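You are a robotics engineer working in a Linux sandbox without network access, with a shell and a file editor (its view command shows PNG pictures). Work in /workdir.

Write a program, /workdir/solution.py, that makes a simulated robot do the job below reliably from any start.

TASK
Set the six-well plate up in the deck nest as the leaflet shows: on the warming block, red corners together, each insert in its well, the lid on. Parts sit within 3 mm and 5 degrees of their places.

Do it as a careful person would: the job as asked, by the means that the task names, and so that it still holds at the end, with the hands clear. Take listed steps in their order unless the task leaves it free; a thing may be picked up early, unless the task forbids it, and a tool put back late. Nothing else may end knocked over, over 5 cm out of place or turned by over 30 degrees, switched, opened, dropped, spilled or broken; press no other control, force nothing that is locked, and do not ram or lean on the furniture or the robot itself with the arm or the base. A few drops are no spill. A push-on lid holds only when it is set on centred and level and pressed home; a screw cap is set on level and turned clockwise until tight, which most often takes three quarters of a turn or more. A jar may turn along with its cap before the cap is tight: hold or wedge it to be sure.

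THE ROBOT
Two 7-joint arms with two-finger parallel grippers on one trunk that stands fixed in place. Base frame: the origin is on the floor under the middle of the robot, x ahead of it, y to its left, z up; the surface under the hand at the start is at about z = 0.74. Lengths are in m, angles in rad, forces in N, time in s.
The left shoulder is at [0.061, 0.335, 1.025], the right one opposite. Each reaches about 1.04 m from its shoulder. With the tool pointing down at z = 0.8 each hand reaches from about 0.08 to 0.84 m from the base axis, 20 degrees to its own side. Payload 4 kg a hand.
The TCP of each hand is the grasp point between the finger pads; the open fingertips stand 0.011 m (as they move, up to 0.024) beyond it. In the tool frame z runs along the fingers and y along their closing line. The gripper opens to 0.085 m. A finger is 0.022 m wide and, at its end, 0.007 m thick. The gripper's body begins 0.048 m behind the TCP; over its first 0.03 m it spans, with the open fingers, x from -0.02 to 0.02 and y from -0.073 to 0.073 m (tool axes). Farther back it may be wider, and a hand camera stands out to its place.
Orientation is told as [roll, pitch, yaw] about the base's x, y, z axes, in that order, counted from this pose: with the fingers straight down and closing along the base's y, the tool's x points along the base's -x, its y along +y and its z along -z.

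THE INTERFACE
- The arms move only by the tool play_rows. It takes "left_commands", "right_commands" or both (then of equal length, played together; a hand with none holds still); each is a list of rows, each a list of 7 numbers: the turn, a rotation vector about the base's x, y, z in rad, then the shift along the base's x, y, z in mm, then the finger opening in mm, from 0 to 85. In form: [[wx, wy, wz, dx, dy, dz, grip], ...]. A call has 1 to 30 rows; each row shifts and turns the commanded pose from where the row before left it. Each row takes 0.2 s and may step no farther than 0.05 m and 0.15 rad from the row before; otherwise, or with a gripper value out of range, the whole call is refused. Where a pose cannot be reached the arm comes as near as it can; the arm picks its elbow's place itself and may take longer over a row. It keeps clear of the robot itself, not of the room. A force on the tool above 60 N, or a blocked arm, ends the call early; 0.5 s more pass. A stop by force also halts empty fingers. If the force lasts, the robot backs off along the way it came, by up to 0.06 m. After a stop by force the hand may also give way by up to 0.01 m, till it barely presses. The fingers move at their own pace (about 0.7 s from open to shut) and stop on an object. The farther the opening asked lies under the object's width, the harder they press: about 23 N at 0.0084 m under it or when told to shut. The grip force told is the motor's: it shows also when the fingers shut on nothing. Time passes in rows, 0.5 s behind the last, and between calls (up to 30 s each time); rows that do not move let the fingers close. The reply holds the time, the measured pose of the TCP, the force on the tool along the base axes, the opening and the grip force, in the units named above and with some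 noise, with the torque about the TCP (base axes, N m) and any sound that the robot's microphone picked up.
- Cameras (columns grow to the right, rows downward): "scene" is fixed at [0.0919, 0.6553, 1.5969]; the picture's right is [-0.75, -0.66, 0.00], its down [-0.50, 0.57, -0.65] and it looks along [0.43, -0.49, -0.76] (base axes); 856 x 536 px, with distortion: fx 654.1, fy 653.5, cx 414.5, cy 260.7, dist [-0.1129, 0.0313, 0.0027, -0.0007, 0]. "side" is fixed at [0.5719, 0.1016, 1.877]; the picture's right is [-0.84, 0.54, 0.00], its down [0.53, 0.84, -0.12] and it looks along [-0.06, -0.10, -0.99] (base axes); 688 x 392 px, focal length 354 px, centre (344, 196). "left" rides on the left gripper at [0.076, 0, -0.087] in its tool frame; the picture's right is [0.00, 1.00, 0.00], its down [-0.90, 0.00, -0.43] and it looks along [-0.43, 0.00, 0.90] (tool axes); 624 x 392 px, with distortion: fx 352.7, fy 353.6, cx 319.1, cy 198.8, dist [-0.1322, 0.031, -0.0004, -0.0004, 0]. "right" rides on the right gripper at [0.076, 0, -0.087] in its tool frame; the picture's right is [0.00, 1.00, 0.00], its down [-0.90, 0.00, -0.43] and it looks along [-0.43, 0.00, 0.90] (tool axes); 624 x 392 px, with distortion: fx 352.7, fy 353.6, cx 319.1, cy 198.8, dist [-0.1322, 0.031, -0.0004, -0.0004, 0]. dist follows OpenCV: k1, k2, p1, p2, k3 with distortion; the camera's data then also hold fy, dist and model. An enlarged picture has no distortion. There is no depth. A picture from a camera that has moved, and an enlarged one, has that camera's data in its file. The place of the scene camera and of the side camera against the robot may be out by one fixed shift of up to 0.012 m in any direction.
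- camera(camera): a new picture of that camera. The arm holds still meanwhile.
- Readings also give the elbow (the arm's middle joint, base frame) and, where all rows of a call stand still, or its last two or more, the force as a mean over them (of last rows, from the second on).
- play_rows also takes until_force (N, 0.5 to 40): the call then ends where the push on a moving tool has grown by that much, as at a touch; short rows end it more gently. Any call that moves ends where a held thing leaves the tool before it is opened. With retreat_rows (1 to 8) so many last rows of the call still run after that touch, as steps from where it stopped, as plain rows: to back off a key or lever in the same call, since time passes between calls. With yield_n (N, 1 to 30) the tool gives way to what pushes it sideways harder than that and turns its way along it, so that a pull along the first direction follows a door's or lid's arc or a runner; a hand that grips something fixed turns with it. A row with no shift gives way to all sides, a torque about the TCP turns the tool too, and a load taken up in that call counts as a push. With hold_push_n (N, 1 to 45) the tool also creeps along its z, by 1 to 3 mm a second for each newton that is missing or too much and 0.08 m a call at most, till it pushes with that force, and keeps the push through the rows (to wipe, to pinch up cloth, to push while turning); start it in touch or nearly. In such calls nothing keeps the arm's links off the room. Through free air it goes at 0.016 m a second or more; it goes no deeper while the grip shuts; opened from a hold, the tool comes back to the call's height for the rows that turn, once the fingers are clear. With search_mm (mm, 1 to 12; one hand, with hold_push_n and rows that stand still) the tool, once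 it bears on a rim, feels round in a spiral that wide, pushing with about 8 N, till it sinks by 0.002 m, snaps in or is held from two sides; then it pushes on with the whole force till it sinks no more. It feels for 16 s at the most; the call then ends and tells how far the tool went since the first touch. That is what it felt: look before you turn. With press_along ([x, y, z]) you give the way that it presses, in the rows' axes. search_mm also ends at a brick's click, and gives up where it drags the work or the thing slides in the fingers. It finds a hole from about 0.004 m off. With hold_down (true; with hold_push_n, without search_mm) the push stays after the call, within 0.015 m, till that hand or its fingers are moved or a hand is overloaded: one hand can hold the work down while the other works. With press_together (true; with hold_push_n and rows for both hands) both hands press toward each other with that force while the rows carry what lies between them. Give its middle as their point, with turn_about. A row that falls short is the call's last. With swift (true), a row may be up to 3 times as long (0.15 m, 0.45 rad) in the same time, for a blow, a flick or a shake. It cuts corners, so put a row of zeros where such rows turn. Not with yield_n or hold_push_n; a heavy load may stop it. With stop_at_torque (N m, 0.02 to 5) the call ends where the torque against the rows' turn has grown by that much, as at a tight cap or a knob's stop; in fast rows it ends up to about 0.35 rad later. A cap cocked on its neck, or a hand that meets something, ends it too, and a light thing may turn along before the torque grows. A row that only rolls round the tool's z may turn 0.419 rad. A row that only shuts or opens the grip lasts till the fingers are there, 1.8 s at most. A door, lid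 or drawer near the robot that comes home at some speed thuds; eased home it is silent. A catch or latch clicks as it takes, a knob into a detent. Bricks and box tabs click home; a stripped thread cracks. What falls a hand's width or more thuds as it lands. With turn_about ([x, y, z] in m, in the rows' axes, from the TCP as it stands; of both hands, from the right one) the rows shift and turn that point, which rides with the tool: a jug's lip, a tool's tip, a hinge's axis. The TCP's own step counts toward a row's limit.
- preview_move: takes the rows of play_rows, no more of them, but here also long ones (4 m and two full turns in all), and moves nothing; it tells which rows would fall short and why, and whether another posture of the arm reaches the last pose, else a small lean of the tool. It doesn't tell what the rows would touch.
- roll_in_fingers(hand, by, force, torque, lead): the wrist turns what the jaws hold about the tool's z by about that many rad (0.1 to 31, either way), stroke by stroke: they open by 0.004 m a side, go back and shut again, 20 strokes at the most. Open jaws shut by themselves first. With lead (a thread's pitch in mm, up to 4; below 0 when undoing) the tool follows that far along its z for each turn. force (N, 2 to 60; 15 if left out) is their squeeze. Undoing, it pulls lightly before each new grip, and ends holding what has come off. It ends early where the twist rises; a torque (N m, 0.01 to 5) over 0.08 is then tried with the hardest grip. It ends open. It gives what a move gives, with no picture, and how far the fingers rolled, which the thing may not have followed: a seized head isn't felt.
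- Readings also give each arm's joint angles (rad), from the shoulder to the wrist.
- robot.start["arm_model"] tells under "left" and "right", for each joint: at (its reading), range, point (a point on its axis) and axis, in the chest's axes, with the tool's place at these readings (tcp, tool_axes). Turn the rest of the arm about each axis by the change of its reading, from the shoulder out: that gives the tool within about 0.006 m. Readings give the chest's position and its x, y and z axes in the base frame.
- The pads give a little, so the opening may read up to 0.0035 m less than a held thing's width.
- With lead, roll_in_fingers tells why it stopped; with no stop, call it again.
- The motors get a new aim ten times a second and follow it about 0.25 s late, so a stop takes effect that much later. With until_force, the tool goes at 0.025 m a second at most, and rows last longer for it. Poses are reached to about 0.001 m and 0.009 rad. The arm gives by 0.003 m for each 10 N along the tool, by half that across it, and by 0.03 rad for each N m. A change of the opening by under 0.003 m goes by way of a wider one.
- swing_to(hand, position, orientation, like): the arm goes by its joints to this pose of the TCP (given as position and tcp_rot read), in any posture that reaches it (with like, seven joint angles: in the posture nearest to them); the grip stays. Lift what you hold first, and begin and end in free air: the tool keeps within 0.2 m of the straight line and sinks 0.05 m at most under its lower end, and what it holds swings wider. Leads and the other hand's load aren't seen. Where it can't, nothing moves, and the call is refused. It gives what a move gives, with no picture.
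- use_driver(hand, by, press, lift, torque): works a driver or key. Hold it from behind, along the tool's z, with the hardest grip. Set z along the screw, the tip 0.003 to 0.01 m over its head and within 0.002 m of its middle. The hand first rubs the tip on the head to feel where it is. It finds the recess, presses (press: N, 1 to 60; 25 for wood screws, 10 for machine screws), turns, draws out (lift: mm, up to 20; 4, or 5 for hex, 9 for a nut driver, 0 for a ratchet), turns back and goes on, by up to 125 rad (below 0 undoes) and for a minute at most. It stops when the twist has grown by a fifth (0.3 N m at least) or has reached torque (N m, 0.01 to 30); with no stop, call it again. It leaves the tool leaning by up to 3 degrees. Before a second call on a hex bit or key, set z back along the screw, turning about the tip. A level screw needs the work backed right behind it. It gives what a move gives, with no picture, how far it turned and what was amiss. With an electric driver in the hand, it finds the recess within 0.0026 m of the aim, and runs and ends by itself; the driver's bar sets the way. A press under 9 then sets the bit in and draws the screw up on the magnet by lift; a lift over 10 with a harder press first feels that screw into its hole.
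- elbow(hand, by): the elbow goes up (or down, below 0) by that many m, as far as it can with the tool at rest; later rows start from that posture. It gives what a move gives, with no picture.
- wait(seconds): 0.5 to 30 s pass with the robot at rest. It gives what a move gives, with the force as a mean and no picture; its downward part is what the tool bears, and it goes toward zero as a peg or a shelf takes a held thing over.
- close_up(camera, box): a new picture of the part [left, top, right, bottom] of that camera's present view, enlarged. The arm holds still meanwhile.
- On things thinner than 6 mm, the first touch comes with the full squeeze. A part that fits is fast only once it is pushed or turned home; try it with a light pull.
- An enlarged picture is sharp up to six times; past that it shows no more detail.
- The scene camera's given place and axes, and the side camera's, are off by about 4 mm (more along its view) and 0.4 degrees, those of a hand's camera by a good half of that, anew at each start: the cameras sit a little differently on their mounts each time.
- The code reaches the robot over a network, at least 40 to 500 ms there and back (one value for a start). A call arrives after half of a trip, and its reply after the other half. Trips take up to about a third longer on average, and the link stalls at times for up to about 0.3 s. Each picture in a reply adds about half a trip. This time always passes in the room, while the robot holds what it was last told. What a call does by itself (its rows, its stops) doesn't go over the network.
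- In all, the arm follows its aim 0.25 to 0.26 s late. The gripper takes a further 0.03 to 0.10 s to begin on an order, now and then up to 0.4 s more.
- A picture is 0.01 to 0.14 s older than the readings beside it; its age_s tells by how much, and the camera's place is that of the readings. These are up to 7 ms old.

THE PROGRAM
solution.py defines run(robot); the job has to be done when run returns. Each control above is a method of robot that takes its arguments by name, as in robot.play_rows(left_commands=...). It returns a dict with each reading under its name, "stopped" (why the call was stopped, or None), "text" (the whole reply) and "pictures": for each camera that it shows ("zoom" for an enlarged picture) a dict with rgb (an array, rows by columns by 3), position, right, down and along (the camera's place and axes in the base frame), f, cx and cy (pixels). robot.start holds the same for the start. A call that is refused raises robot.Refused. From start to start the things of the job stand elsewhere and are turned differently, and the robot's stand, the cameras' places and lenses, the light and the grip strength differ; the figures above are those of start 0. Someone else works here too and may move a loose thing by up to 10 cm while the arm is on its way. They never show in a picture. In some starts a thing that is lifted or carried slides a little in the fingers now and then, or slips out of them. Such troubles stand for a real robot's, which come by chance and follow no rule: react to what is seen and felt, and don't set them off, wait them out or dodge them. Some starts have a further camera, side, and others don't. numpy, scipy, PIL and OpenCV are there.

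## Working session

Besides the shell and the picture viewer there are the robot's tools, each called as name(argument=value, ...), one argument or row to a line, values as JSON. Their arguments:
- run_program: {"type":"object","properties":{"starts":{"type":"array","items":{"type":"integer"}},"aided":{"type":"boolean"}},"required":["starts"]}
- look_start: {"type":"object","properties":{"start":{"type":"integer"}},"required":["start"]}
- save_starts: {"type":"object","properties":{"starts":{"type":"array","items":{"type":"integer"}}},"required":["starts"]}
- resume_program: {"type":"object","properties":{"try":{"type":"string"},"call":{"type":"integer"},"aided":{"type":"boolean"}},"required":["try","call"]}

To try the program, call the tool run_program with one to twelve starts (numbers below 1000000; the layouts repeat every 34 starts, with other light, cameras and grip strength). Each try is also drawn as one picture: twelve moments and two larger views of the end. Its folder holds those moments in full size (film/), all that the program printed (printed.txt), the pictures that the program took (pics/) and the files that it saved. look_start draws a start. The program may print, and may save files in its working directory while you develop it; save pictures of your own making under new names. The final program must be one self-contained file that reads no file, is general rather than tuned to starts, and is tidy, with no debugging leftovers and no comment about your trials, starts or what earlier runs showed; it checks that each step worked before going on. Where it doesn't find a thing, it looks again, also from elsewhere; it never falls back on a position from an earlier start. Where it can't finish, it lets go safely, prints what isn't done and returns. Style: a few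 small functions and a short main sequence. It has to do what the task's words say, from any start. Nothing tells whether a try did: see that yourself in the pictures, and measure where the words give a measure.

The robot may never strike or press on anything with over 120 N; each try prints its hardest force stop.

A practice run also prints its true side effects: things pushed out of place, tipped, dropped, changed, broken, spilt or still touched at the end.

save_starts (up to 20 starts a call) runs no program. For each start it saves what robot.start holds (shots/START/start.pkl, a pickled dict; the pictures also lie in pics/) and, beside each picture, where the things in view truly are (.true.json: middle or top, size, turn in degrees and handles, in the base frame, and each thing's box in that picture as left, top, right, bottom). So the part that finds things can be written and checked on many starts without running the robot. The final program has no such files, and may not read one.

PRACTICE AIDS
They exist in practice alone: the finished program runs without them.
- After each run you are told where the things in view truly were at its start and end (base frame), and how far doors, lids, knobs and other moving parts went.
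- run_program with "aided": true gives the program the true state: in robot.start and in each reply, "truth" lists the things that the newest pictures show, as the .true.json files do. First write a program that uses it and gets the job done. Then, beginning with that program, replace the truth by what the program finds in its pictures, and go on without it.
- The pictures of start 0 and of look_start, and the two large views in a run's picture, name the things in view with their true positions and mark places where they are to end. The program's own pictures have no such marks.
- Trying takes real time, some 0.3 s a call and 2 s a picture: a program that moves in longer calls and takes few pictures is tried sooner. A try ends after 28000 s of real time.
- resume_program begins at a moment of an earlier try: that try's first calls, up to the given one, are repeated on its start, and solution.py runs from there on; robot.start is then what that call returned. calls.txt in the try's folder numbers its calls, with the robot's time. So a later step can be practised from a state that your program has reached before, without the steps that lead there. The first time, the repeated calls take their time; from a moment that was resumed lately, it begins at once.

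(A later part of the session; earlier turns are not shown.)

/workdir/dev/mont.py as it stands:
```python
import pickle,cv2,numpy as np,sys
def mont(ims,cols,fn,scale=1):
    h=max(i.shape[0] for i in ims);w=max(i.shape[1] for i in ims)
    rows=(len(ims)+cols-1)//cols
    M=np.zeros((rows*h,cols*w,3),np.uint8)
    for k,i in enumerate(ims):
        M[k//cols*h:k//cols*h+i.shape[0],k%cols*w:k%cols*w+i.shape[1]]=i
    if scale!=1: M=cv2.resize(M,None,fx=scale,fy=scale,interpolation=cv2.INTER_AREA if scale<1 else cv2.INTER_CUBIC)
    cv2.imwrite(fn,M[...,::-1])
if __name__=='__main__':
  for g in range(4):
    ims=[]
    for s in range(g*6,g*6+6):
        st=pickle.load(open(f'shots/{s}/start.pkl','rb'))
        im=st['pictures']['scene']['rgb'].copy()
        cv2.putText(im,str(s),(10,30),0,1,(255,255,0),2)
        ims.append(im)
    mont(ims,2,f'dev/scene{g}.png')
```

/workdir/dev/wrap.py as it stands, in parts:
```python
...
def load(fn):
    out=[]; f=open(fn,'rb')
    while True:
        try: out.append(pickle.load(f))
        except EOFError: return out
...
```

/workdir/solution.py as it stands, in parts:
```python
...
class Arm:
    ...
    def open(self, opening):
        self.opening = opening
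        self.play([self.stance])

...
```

View /workdir/dev/a.png

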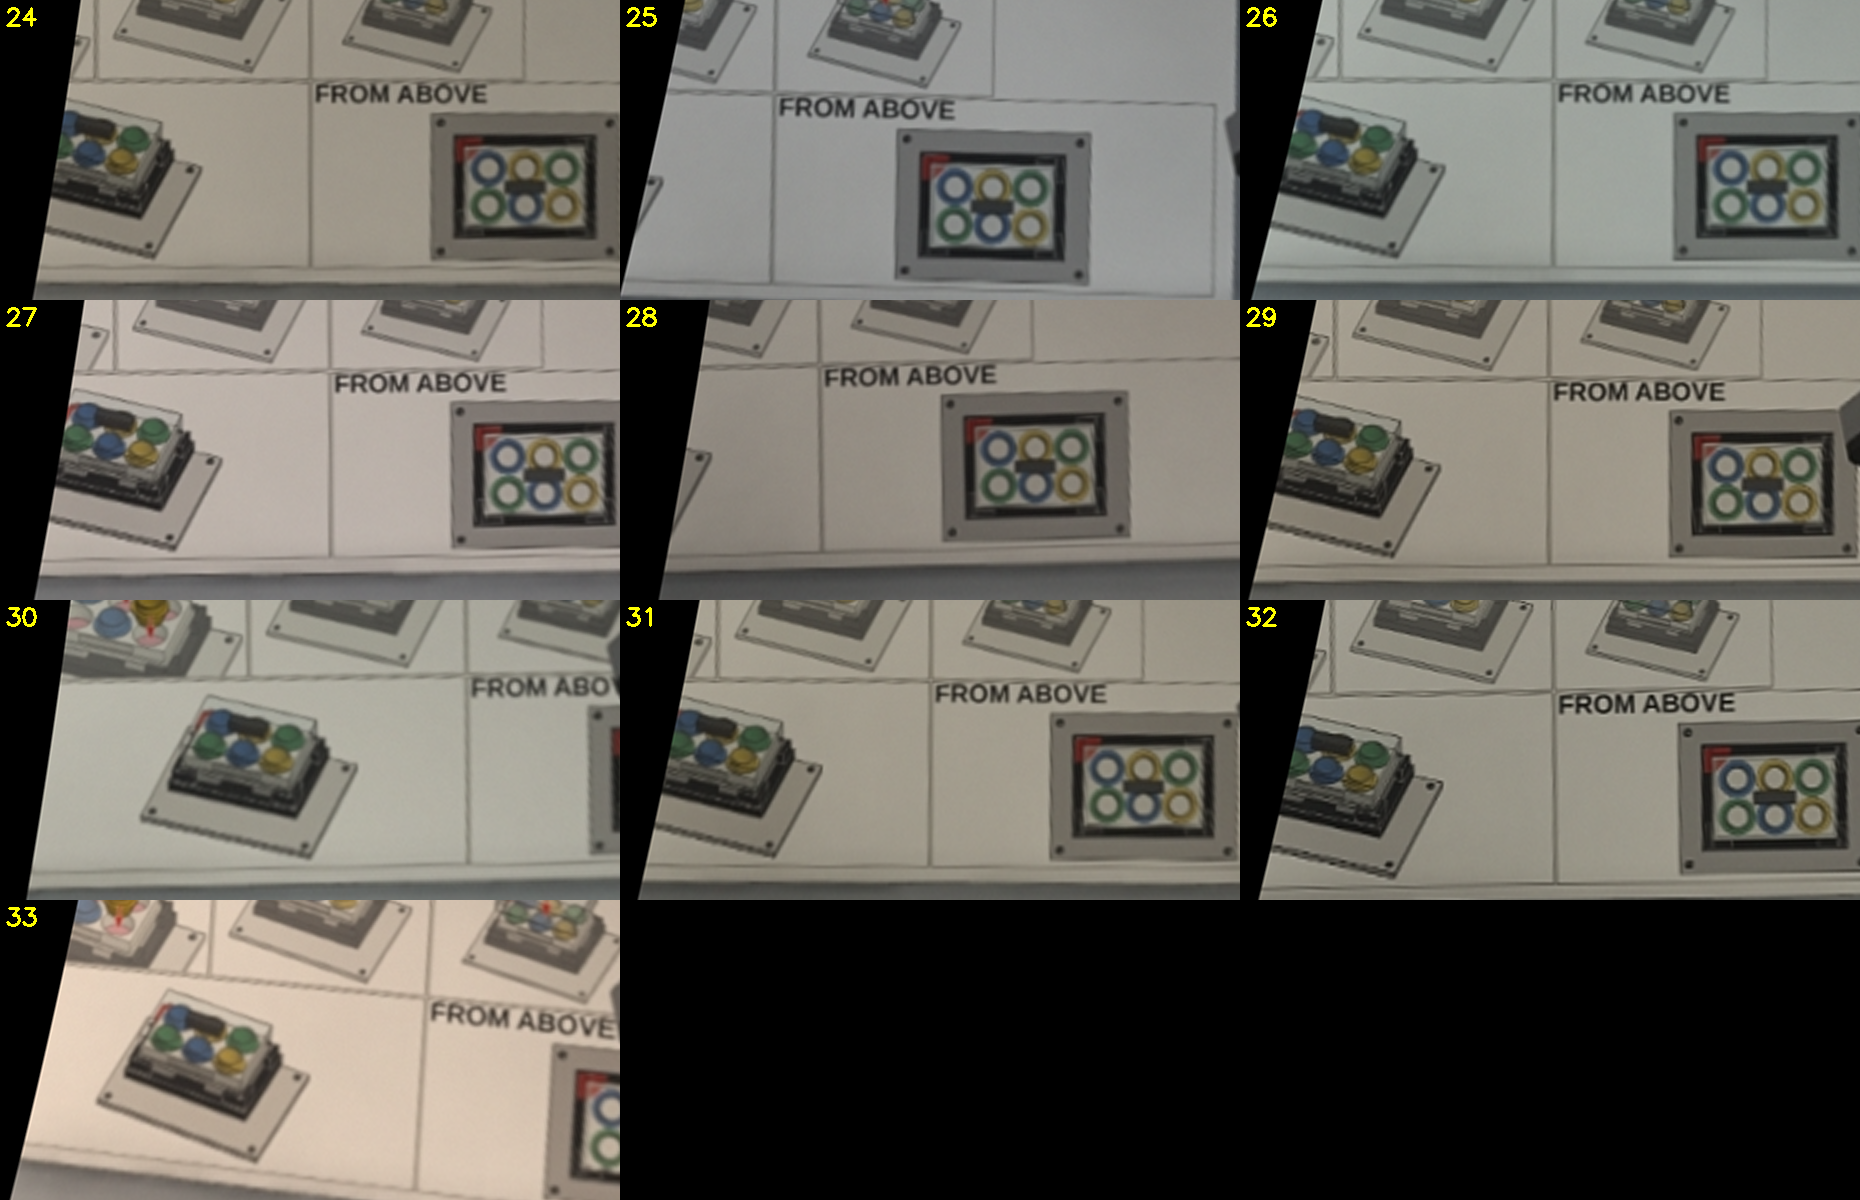

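run_program(
  starts=[75,76,77,78,79,80,81,82,83,84,85,86],
)

```text
start 75: the program ran to its end; ended at 838 s after 338 calls; force stops 0; side effects: none; picture: runs/030_start75/film.png
truly, at the start (base frame, m): warming block middle [0.39, 0.16, 0.745], turned -54.0 degrees; six-well plate middle [0.67, 0.313, 0.75], turned 42.0 degrees; blue well insert middle [0.551, -0.197, 0.753], turned 139.0 degrees; yellow well insert middle [0.59, -0.264, 0.753], turned -85.0 degrees; green well insert middle [0.697, -0.134, 0.753], turned 91.0 degrees; green well insert middle [0.746, -0.248, 0.753], turned 67.0 degrees; blue well insert middle [0.717, -0.041, 0.753], turned -29.0 degrees; yellow well insert middle [0.709, 0.197, 0.753], turned 36.0 degrees; deep lid middle [0.586, -0.062, 0.764], turned -152.0 degrees; cracked shelf middle [0.624, -0.417, 0.757], turned -178.0 degrees; leaflet middle [0.905, 0.117, 0.873], turned -90.0 degrees
truly, at the end (base frame, m): warming block middle [0.611, 0.121, 0.791], turned -90.0 degrees; six-well plate middle [0.61, 0.12, 0.806], turned -90.0 degrees; blue well insert middle [0.63, 0.158, 0.814], turned 139.0 degrees; yellow well insert middle [0.629, 0.121, 0.814], turned -40.0 degrees; green well insert middle [0.63, 0.081, 0.814], turned 123.0 degrees; green well insert middle [0.591, 0.16, 0.814], turned -35.0 degrees; blue well insert middle [0.591, 0.121, 0.814], turned -11.0 degrees; yellow well insert middle [0.59, 0.081, 0.814], turned 132.0 degrees; deep lid middle [0.611, 0.12, 0.826], turned -90.0 degrees; shelf middle [0.575, -0.621, 0.882], turned -90.0 degrees; new shelf middle [0.575, -0.621, 0.847], turned -90.0 degrees; shelf middle [0.575, -0.621, 0.812], turned -90.0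 degrees; shelf middle [0.575, -0.621, 0.777], turned -90.0 degrees; cracked shelf middle [0.624, -0.417, 0.757], turned -178.0 degrees
Trying again: the blue insert is no longer where it was.
The plate is set up.

start 76: the program ran to its end; ended at 624 s after 289 calls; force stops 0; side effects: none; picture: runs/030_start76/film.png
truly, at the start (base frame, m): warming block middle [0.568, 0.38, 0.745], turned 109.0 degrees; six-well plate middle [0.436, 0.117, 0.75], turned -140.0 degrees; blue well insert middle [0.656, -0.232, 0.753], turned 121.0 degrees; yellow well insert middle [0.71, -0.161, 0.753], turned 5.0 degrees; green well insert middle [0.592, -0.118, 0.753], turned -23.0 degrees; green well insert middle [0.499, -0.026, 0.753], turned 147.0 degrees; blue well insert middle [0.682, 0.204, 0.753], turned -58.0 degrees; yellow well insert middle [0.593, 0.203, 0.753], turned -98.0 degrees; deep lid middle [0.492, -0.296, 0.764], turned 148.0 degrees; cracked shelf middle [0.624, -0.467, 0.757], turned -178.0 degrees; leaflet middle [0.878, 0.162, 0.873], turned -91.0 degrees
truly, at the end (base frame, m): warming block middle [0.61, 0.07, 0.791], turned 90.0 degrees; six-well plate middle [0.61, 0.07, 0.806], turned -90.0 degrees; blue well insert middle [0.63, 0.11, 0.814], turned 117.0 degrees; yellow well insert middle [0.59, 0.032, 0.814], turned -7.0 degrees; green well insert middle [0.591, 0.11, 0.814], turned -17.0 degrees; green well insert middle [0.631, 0.031, 0.814], turned 101.0 degrees; blue well insert middle [0.591, 0.07, 0.814], turned -99.0 degrees; yellow well insert middle [0.63, 0.071, 0.814], turned 46.0 degrees; deep lid middle [0.611, 0.071, 0.826], turned 90.0 degrees; shelf middle [0.575, -0.671, 0.882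], turned -90.0 degrees; new shelf middle [0.575, -0.671, 0.847], turned -90.0 degrees; shelf middle [0.575, -0.671, 0.812], turned -90.0 degrees; cracked shelf middle [0.624, -0.467, 0.757], turned -178.0 degrees; shelf middle [0.575, -0.671, 0.777], turned -90.0 degrees
The plate is set up.

start 77: the program ran to its end; ended at 763 s after 341 calls; force stops 0; side effects: none; picture: runs/030_start77/film.png
truly, at the start (base frame, m): warming block middle [0.518, 0.354, 0.745], turned 109.0 degrees; six-well plate middle [0.693, 0.334, 0.75], turned 64.0 degrees; blue well insert middle [0.684, 0.015, 0.753], turned -128.0 degrees; yellow well insert middle [0.35, -0.125, 0.753], turned -30.0 degrees; green well insert middle [0.402, 0.098, 0.753], turned 95.0 degrees; green well insert middle [0.459, -0.129, 0.753], turned 38.0 degrees; blue well insert middle [0.475, -0.226, 0.753], turned 89.0 degrees; yellow well insert middle [0.466, 0.131, 0.753], turned -74.0 degrees; deep lid middle [0.585, -0.235, 0.764], turned 163.0 degrees; cracked shelf middle [0.574, -0.517, 0.757], turned -178.0 degrees
truly, at the end (base frame, m): warming block middle [0.559, 0.02, 0.791], turned 90.0 degrees; six-well plate middle [0.559, 0.021, 0.806], turned -90.0 degrees; blue well insert middle [0.579, 0.061, 0.814], turned -120.0 degrees; yellow well insert middle [0.538, -0.018, 0.814], turned -22.0 degrees; green well insert middle [0.54, 0.06, 0.814], turned 144.0 degrees; green well insert middle [0.579, -0.018, 0.814], turned 29.0 degrees; blue well insert middle [0.539, 0.022, 0.814], turned 8.0 degrees; yellow well insert middle [0.578, 0.02, 0.814], turned -69.0 degrees; deep lid middle [0.558, 0.022, 0.826], turned 90.0 degrees; shelf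 middle [0.525, -0.721, 0.882], turned -90.0 degrees; cracked shelf middle [0.574, -0.517, 0.757], turned -178.0 degrees; new shelf middle [0.525, -0.721, 0.847], turned -90.0 degrees; shelf middle [0.525, -0.721, 0.812], turned -90.0 degrees; shelf middle [0.525, -0.721, 0.777], turned -90.0 degrees
Trying again: the warming block is no longer where it was.
The plate is set up.

start 78: the program ran to its end; ended at 691 s after 306 calls; force stops 0; side effects: none; picture: runs/030_start78/film.png
truly, at the start (base frame, m): warming block middle [0.359, 0.268, 0.745], turned -27.0 degrees; six-well plate middle [0.695, 0.408, 0.75], turned -5.0 degrees; blue well insert middle [0.327, -0.16, 0.753], turned -120.0 degrees; yellow well insert middle [0.405, -0.111, 0.753], turned -47.0 degrees; green well insert middle [0.686, 0.042, 0.753], turned -126.0 degrees; green well insert middle [0.443, 0.036, 0.753], turned 17.0 degrees; blue well insert middle [0.534, -0.291, 0.753], turned -117.0 degrees; yellow well insert middle [0.602, -0.265, 0.753], turned -130.0 degrees; deep lid middle [0.631, -0.148, 0.764], turned 26.0 degrees; cracked shelf middle [0.574, -0.467, 0.757], turned -178.0 degrees; leaflet middle [0.855, 0.035, 0.873], turned -93.0 degrees; shelf middle [0.525, -0.671, 0.882], turned -90.0 degrees; new shelf middle [0.525, -0.671, 0.847], turned -90.0 degrees
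truly, at the end (base frame, m): warming block middle [0.56, 0.07, 0.791], turned -90.0 degrees; six-well plate middle [0.56, 0.069, 0.806], turned -90.0 degrees; blue well insert middle [0.579, 0.108, 0.814], turned -114.0 degrees; yellow well insert middle [0.58, 0.069, 0.814], turned -127.0 degrees; green well insert middle [0.541, 0.108, 0.814], turned -41.0 degrees; green well insert middle [0.58, 0.03, 0.814], turned 136.0 degrees; blue well insert middle [0.54, 0.07, 0.814], turned -135.0 degrees; yellow well insert middle [0.54, 0.029, 0.814], turned -179.0 degrees; deep lid middle [0.56, 0.069, 0.826], turned 90.0 degrees; shelf middle [0.525, -0.671, 0.882], turned -90.0 degrees; new shelf middle [0.525, -0.671, 0.847], turned -90.0 degrees; cracked shelf middle [0.574, -0.467, 0.757], turned -178.0 degrees; shelf middle [0.525, -0.671, 0.812], turned -90.0 degrees; shelf middle [0.525, -0.671, 0.777], turned -90.0 degrees
Trying again: the fingers did not get the blue insert.
The plate is set up.

start 79: the program ran to its end; ended at 673 s after 299 calls; force stops 0; side effects: none; picture: runs/030_start79/film.png
truly, at the start (base frame, m): warming block middle [0.526, 0.345, 0.745], turned 52.0 degrees; six-well plate middle [0.697, 0.299, 0.75], turned 7.0 degrees; blue well insert middle [0.753, -0.011, 0.753], turned -78.0 degrees; yellow well insert middle [0.607, -0.249, 0.753], turned -159.0 degrees; green well insert middle [0.531, -0.34, 0.753], turned -135.0 degrees; green well insert middle [0.666, -0.333, 0.753], turned -150.0 degrees; blue well insert middle [0.373, -0.222, 0.753], turned -61.0 degrees; yellow well insert middle [0.494, 0.153, 0.753], turned -125.0 degrees; deep lid middle [0.416, -0.003, 0.764], turned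 128.0 degrees
truly, at the end (base frame, m): warming block middle [0.61, 0.02, 0.791], turned 90.0 degrees; six-well plate middle [0.61, 0.02, 0.806], turned -90.0 degrees; blue well insert middle [0.629, 0.059, 0.814], turned -57.0 degrees; yellow well insert middle [0.629, 0.022, 0.814], turned -144.0 degrees; green well insert middle [0.629, -0.019, 0.814], turned 138.0 degrees; green well insert middle [0.591, 0.059, 0.814], turned 168.0 degrees; blue well insert middle [0.591, 0.02, 0.814], turned -121.0 degrees; yellow well insert middle [0.591, -0.019, 0.814], turned -139.0 degrees; deep lid middle [0.61, 0.02, 0.826], turned 90.0 degrees; shelf middle [0.575, -0.721, 0.882], turned -90.0 degrees; cracked shelf middle [0.624, -0.517, 0.757], turned -178.0 degrees; new shelf middle [0.575, -0.721, 0.847], turned -90.0 degrees; shelf middle [0.575, -0.721, 0.812], turned -90.0 degrees; shelf middle [0.575, -0.721, 0.777], turned -90.0 degrees
The plate is set up.

start 80: the program ran to its end; ended at 798 s after 328 calls; force stops 0; side effects: none; picture: runs/030_start80/film.png
truly, at the start (base frame, m): warming block middle [0.428, 0.08, 0.745], turned -8.0 degrees; six-well plate middle [0.631, 0.196, 0.75], turned 13.0 degrees; blue well insert middle [0.512, -0.345, 0.753], turned 163.0 degrees; yellow well insert middle [0.694, -0.28, 0.753], turned -39.0 degrees; green well insert middle [0.752, -0.081, 0.753], turned -149.0 degrees; green well insert middle [0.626, -0.198, 0.753], turned 54.0 degrees; blue well insert middle [0.427, -0.107, 0.753], turned 77.0 degrees; yellow well insert middle [0.508, -0.023, 0.753], turned -179.0 degrees; deep lid middle [0.644, -0.42, 0.764], turned -162.0 degrees
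truly, at the end (base frame, m): warming block middle [0.61, -0.079, 0.791], turned -90.0 degrees; six-well plate middle [0.61, -0.079, 0.806], turned -90.0 degrees; blue well insert middle [0.591, -0.079, 0.814], turned 109.0 degrees; yellow well insert middle [0.59, -0.118, 0.814], turned -70.0 degrees; green well insert middle [0.63, -0.118, 0.814], turned 87.0 degrees; green well insert middle [0.59, -0.04, 0.814], turned 55.0 degrees; blue well insert middle [0.631, -0.04, 0.814], turned 81.0 degrees; yellow well insert middle [0.629, -0.079, 0.814], turned -53.0 degrees; deep lid middle [0.61, -0.079, 0.826], turned -90.0 degrees; cracked shelf middle [0.624, -0.617, 0.757], turned -178.0 degrees; shelf middle [0.575, -0.821, 0.882], turned -90.0 degrees; new shelf middle [0.575, -0.821, 0.847], turned -90.0 degrees; shelf middle [0.575, -0.821, 0.812], turned -90.0 degrees
Trying again: the fingers did not get the yellow insert.
The plate is set up.

start 81: the program ran to its end; ended at 755 s after 330 calls; force stops 0; side effects: none; picture: runs/030_start81/film.png
truly, at the start (base frame, m): warming block middle [0.413, 0.221, 0.745], turned -38.0 degrees; six-well plate middle [0.603, 0.205, 0.75], turned -64.0 degrees; blue well insert middle [0.494, -0.276, 0.753], turned -144.0 degrees; yellow well insert middle [0.609, -0.202, 0.753], turned -39.0 degrees; green well insert middle [0.403, -0.145, 0.753], turned 45.0 degrees; green well insert middle [0.594, -0.358, 0.753], turned -57.0 degrees; blue well insert middle [0.507, -0.182, 0.753], turned -117.0 degrees; yellow well insert middle [0.465, -0.038, 0.753], turned -60.0 degrees; deep lid middle [0.718, -0.352, 0.764], turned 48.0 degrees; cracked shelf middle [0.574, -0.567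, 0.757], turned -178.0 degrees; leaflet middle [0.864, -0.03, 0.873], turned -90.0 degrees
truly, at the end (base frame, m): warming block middle [0.56, -0.03, 0.791], turned -90.0 degrees; six-well plate middle [0.56, -0.03, 0.806], turned -90.0 degrees; blue well insert middle [0.541, -0.03, 0.814], turned 174.0 degrees; yellow well insert middle [0.539, -0.069, 0.814], turned -87.0 degrees; green well insert middle [0.579, -0.07, 0.814], turned 50.0 degrees; green well insert middle [0.541, 0.008, 0.814], turned 47.0 degrees; blue well insert middle [0.579, 0.009, 0.814], turned -122.0 degrees; yellow well insert middle [0.578, -0.031, 0.814], turned -109.0 degrees; deep lid middle [0.56, -0.029, 0.826], turned 90.0 degrees; cracked shelf middle [0.574, -0.567, 0.757], turned -178.0 degrees; shelf middle [0.525, -0.771, 0.882], turned -90.0 degrees; new shelf middle [0.525, -0.771, 0.847], turned -90.0 degrees; shelf middle [0.525, -0.771, 0.812], turned -90.0 degrees; shelf middle [0.525, -0.771, 0.777], turned -90.0 degrees
Trying again: the plate is no longer where it was.
The plate is set up.

start 82: the program ran to its end; ended at 726 s after 309 calls; force stops 0; side effects: none; picture: runs/030_start82/film.png
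truly, at the start (base frame, m): warming block middle [0.528, 0.175, 0.745], turned 12.0 degrees; six-well plate middle [0.709, 0.202, 0.75], turned 27.0 degrees; blue well insert middle [0.483, 0.02, 0.753], turned -158.0 degrees; yellow well insert middle [0.724, 0.073, 0.753], turned 109.0 degrees; green well insert middle [0.449, -0.42, 0.753], turned -84.0 degrees; green well insert middle [0.729, -0.146, 0.753], turned -113.0 degrees; blue well insert middle [0.401, -0.041, 0.753], turned 85.0 degrees; yellow well insert middle [0.617, -0.216, 0.753], turned -107.0 degrees; deep lid middle [0.738, -0.297, 0.764], turned -86.0 degrees
truly, at the end (base frame, m): warming block middle [0.61, -0.03, 0.791], turned 90.0 degrees; six-well plate middle [0.61, -0.03, 0.806], turned -90.0 degrees; blue well insert middle [0.628, 0.009, 0.814], turned -164.0 degrees; yellow well insert middle [0.631, -0.029, 0.814], turned 70.0 degrees; green well insert middle [0.63, -0.069, 0.814], turned -90.0 degrees; green well insert middle [0.591, 0.01, 0.814], turned -83.0 degrees; blue well insert middle [0.591, -0.031, 0.814], turned 44.0 degrees; yellow well insert middle [0.59, -0.07, 0.814], turned -161.0 degrees; deep lid middle [0.609, -0.029, 0.826], turned -90.0 degrees; cracked shelf middle [0.624, -0.567, 0.757], turned -178.0 degrees; shelf middle [0.575, -0.771, 0.882], turned -90.0 degrees; new shelf middle [0.575, -0.771, 0.847], turned -90.0 degrees; shelf middle [0.575, -0.771, 0.812], turned -90.0 degrees; shelf middle [0.575, -0.771, 0.777], turned -90.0 degrees
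The plate is set up.

start 83: the program ran to its end; ended at 601 s after 320 calls; force stops 0; side effects: none; picture: runs/030_start83/film.png
truly, at the start (base frame, m): warming block middle [0.339, 0.253, 0.745], turned -28.0 degrees; six-well plate middle [0.542, 0.322, 0.75], turned -41.0 degrees; blue well insert middle [0.65, -0.123, 0.753], turned 138.0 degrees; yellow well insert middle [0.378, -0.328, 0.753], turned 12.0 degrees; green well insert middle [0.682, 0.085, 0.753], turned -64.0 degrees; green well insert middle [0.384, -0.019, 0.753], turned -147.0 degrees; blue well insert middle [0.577, -0.097, 0.753], turned 37.0 degrees; yellow well insert middle [0.412, 0.087, 0.753], turned -37.0 degrees; deep lid middle [0.617, -0.257, 0.764], turned 70.0 degrees
truly, at the end (base frame, m): warming block middle [0.56, 0.069, 0.791], turned -90.0 degrees; six-well plate middle [0.56, 0.07, 0.806], turned -90.0 degrees; blue well insert middle [0.54, 0.07, 0.814], turned 93.0 degrees; yellow well insert middle [0.54, 0.031, 0.814], turned 96.0 degrees; green well insert middle [0.578, 0.03, 0.814], turned 27.0 degrees; green well insert middle [0.541, 0.108, 0.814], turned -158.0 degrees; blue well insert middle [0.58, 0.11, 0.814], turned 37.0 degrees; yellow well insert middle [0.58, 0.069, 0.814], turned -109.0 degrees; deep lid middle [0.56, 0.069, 0.826], turned 90.0 degrees; shelf middle [0.525, -0.671, 0.882], turned -90.0 degrees; new shelf middle [0.525, -0.671, 0.847], turned -90.0 degrees; cracked shelf middle [0.574, -0.467, 0.757], turned -178.0 degrees; shelf middle [0.525, -0.671, 0.812], turned -90.0 degrees; shelf middle [0.525, -0.671, 0.777], turned -90.0 degrees
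The plate is set up.

start 84: the program ran to its end; ended at 989 s after 387 calls; force stops 0; side effects: none; picture: runs/030_start84/film.png
truly, at the start (base frame, m): warming block middle [0.38, 0.175, 0.745], turned -145.0 degrees; six-well plate middle [0.617, 0.185, 0.75], turned -65.0 degrees; blue well insert middle [0.716, -0.05, 0.753], turned 134.0 degrees; yellow well insert middle [0.62, -0.192, 0.753], turned -62.0 degrees; green well insert middle [0.413, -0.038, 0.753], turned -117.0 degrees; green well insert middle [0.314, -0.251, 0.753], turned -66.0 degrees; blue well insert middle [0.544, -0.297, 0.753], turned -144.0 degrees; yellow well insert middle [0.364, -0.163, 0.753], turned 27.0 degrees; deep lid middle [0.68, -0.356, 0.764], turned -119.0 degrees; cracked shelf middle [0.574, -0.567, 0.757], turned -178.0 degrees
truly, at the end (base frame, m): warming block middle [0.559, -0.03, 0.791], turned -90.0 degrees; six-well plate middle [0.561, -0.029, 0.806], turned -90.0 degrees; blue well insert middle [0.581, 0.01, 0.814], turned 134.0 degrees; yellow well insert middle [0.541, -0.067, 0.814], turned -157.0 degrees; green well insert middle [0.581, -0.069, 0.814], turned -36.0 degrees; green well insert middle [0.541, 0.01, 0.814], turned -108.0 degrees; blue well insert middle [0.543, -0.029, 0.814], turned 162.0 degrees; yellow well insert middle [0.581, -0.028, 0.814], turned -7.0 degrees; deep lid middle [0.561, -0.029, 0.826], turned -90.0 degrees; cracked shelf middle [0.574, -0.567, 0.757], turned -178.0 degrees; shelf middle [0.525, -0.771, 0.882], turned -90.0 degrees; new shelf middle [0.525, -0.771, 0.847], turned -90.0 degrees; shelf middle [0.525, -0.771, 0.812], turned -90.0 degrees; shelf middle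 [0.525, -0.771, 0.777], turned -90.0 degrees
Trying again: the plate is no longer where it was.
The plate is set up.

start 85: the program ran to its end; ended at 727 s after 326 calls; force stops 0; side effects: none; picture: runs/030_start85/film.png
truly, at the start (base frame, m): warming block middle [0.532, 0.297, 0.745], turned -170.0 degrees; six-well plate middle [0.701, 0.303, 0.75], turned -106.0 degrees; blue well insert middle [0.565, -0.019, 0.753], turned -112.0 degrees; yellow well insert middle [0.792, -0.038, 0.753], turned 76.0 degrees; green well insert middle [0.645, -0.074, 0.753], turned 155.0 degrees; green well insert middle [0.483, 0.035, 0.753], turned -58.0 degrees; blue well insert middle [0.806, -0.146, 0.753], turned 104.0 degrees; yellow well insert middle [0.512, -0.102, 0.753], turned 23.0 degrees; deep lid middle [0.703, -0.271, 0.764], turned -172.0 degrees
truly, at the end (base frame, m): warming block middle [0.66, 0.12, 0.791], turned -90.0 degrees; six-well plate middle [0.659, 0.121, 0.806], turned -90.0 degrees; blue well insert middle [0.678, 0.16, 0.814], turned -117.0 degrees; yellow well insert middle [0.639, 0.081, 0.814], turned 94.0 degrees; green well insert middle [0.64, 0.159, 0.814], turned -119.0 degrees; green well insert middle [0.68, 0.082, 0.814], turned 125.0 degrees; blue well insert middle [0.638, 0.121, 0.814], turned 90.0 degrees; yellow well insert middle [0.679, 0.12, 0.814], turned 27.0 degrees; deep lid middle [0.66, 0.121, 0.826], turned -90.0 degrees; shelf middle [0.625, -0.621, 0.882], turned -90.0 degrees; new shelf middle [0.625, -0.621, 0.847], turned -90.0 degrees; shelf middle [0.625, -0.621, 0.812], turned -90.0 degrees; shelf middle [0.625, -0.621, 0.777], turned -90.0 degrees; cracked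 shelf middle [0.674, -0.417, 0.757], turned -178.0 degrees
The plate is set up.

start 86: the program ran to its end; ended at 641 s after 287 calls; force stops 0; side effects: none; picture: runs/030_start86/film.png
truly, at the start (base frame, m): warming block middle [0.435, 0.204, 0.745], turned 116.0 degrees; six-well plate middle [0.638, 0.353, 0.75], turned 56.0 degrees; blue well insert middle [0.553, -0.124, 0.753], turned -66.0 degrees; yellow well insert middle [0.346, -0.093, 0.753], turned -121.0 degrees; green well insert middle [0.725, 0.006, 0.753], turned -82.0 degrees; green well insert middle [0.482, -0.311, 0.753], turned -107.0 degrees; blue well insert middle [0.726, 0.171, 0.753], turned -49.0 degrees; yellow well insert middle [0.711, -0.055, 0.753], turned 158.0 degrees; deep lid middle [0.737, -0.263, 0.764], turned 106.0 degrees
truly, at the end (base frame, m): warming block middle [0.61, 0.07, 0.791], turned 90.0 degrees; six-well plate middle [0.61, 0.071, 0.806], turned -90.0 degrees; blue well insert middle [0.591, 0.07, 0.814], turned -62.0 degrees; yellow well insert middle [0.59, 0.031, 0.814], turned -113.0 degrees; green well insert middle [0.629, 0.032, 0.814], turned -132.0 degrees; green well insert middle [0.591, 0.109, 0.814], turned -66.0 degrees; blue well insert middle [0.63, 0.11, 0.814], turned -44.0 degrees; yellow well insert middle [0.63, 0.071, 0.814], turned 105.0 degrees; deep lid middle [0.611, 0.071, 0.826], turned 90.0 degrees; shelf middle [0.575, -0.671, 0.882], turned -90.0 degrees; new shelf middle [0.575, -0.671, 0.847], turned -90.0 degrees; shelf middle [0.575, -0.671, 0.812], turned -90.0 degrees; cracked shelf middle [0.624, -0.467, 0.757], turned -178.0 degrees; shelf middle [0.575, -0.671, 0.777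], turned -90.0 degrees
The plate is set up.
```

```bash
cd /workdir/dev; cat > t4.py <<'EOF'
import glob,json,cv2,numpy as np
from mont import mont
N={75:(.61,.12),76:(.61,.07),77:(.56,.02),78:(.56,.07),79:(.61,.02),80:(.61,-.08),81:(.56,-.03),82:(.61,-.03),83:(.56,.07),84:(.56,-.03),85:(.66,.12),86:(.61,.07)}
def warp(fn,c,z,half,n=340):
    J=json.load(open(fn[:-4]+'.json')); im=cv2.imread(fn)[...,::-1]
    u=np.linspace(half,-half,n); P=np.stack(np.broadcast_arrays(c[0]+u[:,None],c[1]+u[None],z),-1)-J['position']
    x=P@J['right']/(P@J['along']); y=P@J['down']/(P@J['along']); r=x*x+y*y; g=1+r*(J['dist'][0]+r*J['dist'][1])
    return cv2.remap(np.ascontiguousarray(im),(x*g*J['f']+J['cx']).astype('f4'),(y*g*J['fy']+J['cy']).astype('f4'),cv2.INTER_CUBIC)
A=[]
for s,c in N.items():
    t=warp(sorted(glob.glob(f'../runs/030_start{s}/pics/*.png'))[-1],c,.825,.085); cv2.putText(t,str(s),(5,25),0,.8,(255,255,0),2); A.append(t)
mont(A,4,'a.png')
EOF
python t4.py; cd ..; cmp solution.py runs/029_start24/solution.py && cmp solution.py runs/030_start86/solution.py && echo same; grep -ciE "truth|pickle|/workdir|start [0-9]|debug|trial" solution.py; cat runs/029_*/printed.txt runs/030_*/printed.txt | sed -E 's/(blue|yellow|green) //' | sort | uniq -c
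```

```text
same
0
     22 The plate is set up.
      3 Trying again: the fingers did not get the insert.
      3 Trying again: the insert is no longer where it was.
      1 Trying again: the insert slipped out of the fingers.
      3 Trying again: the plate is no longer where it was.
      1 Trying again: the plate slipped out of the fingers.
      1 Trying again: the warming block is no longer where it was.
```

View /workdir/dev/a.png

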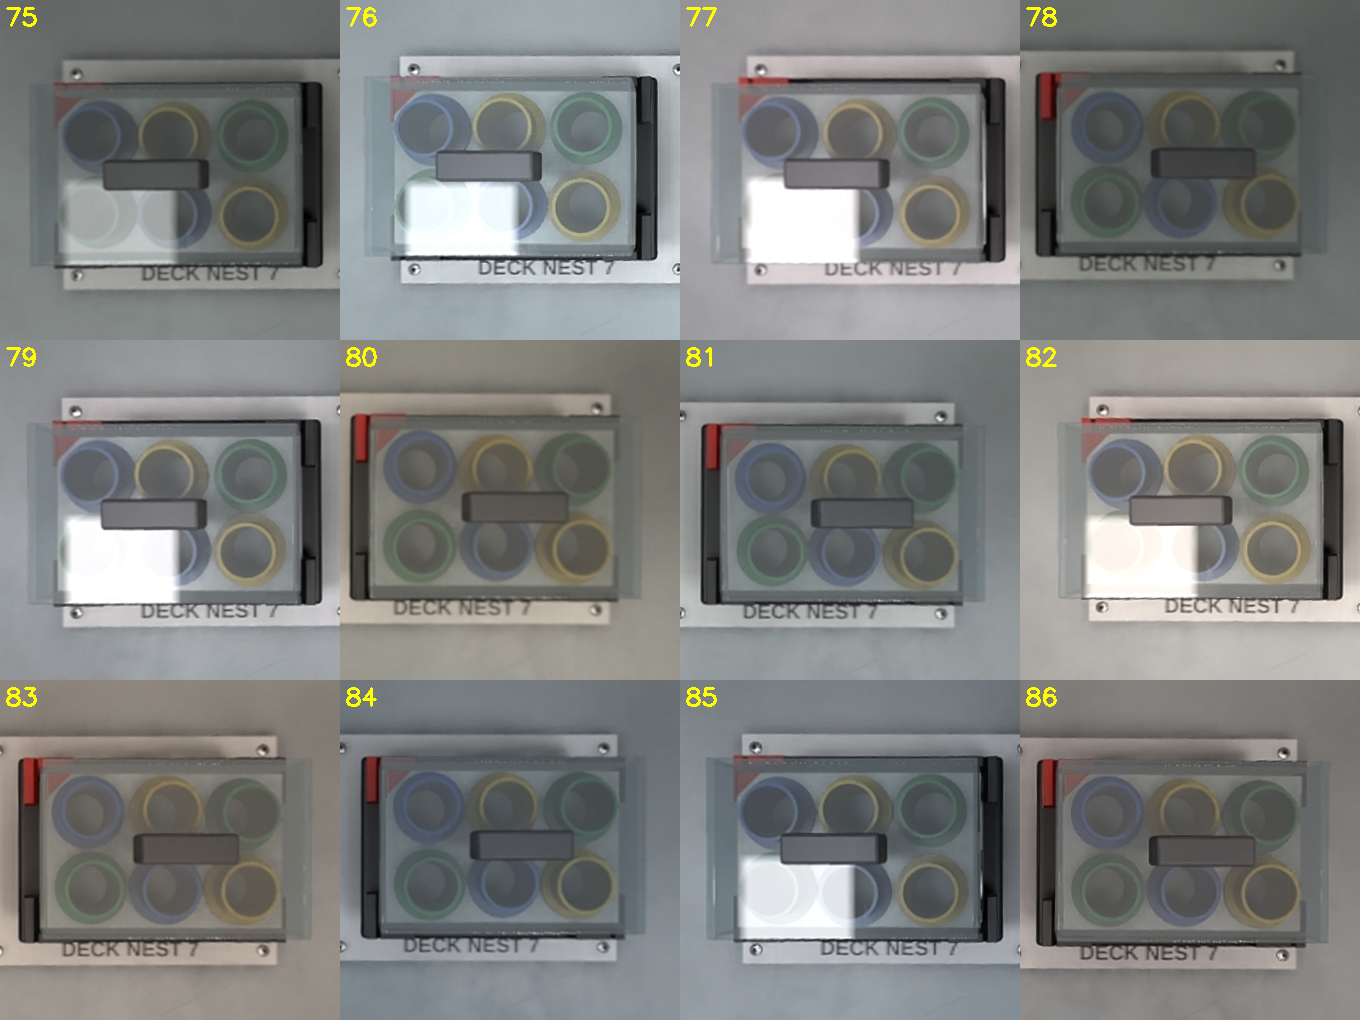

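```bash
cd /workdir && cmp solution.py dev/main_v6.py && echo identical && python3 -c "import ast;ast.parse(open('solution.py').read());print('parses')" && wc -l solution.py && grep -nE "open\(|truth|pickle|\.save\(|imwrite" solution.py || echo "no file access or truth use"
```

```text
identical
parses
1184 solution.py
596:    def open(self, opening):
1028:    arm.open(0)
1030:        arm.open(grip.wide)
1067:    arm.open(arm.grip.loose)
```

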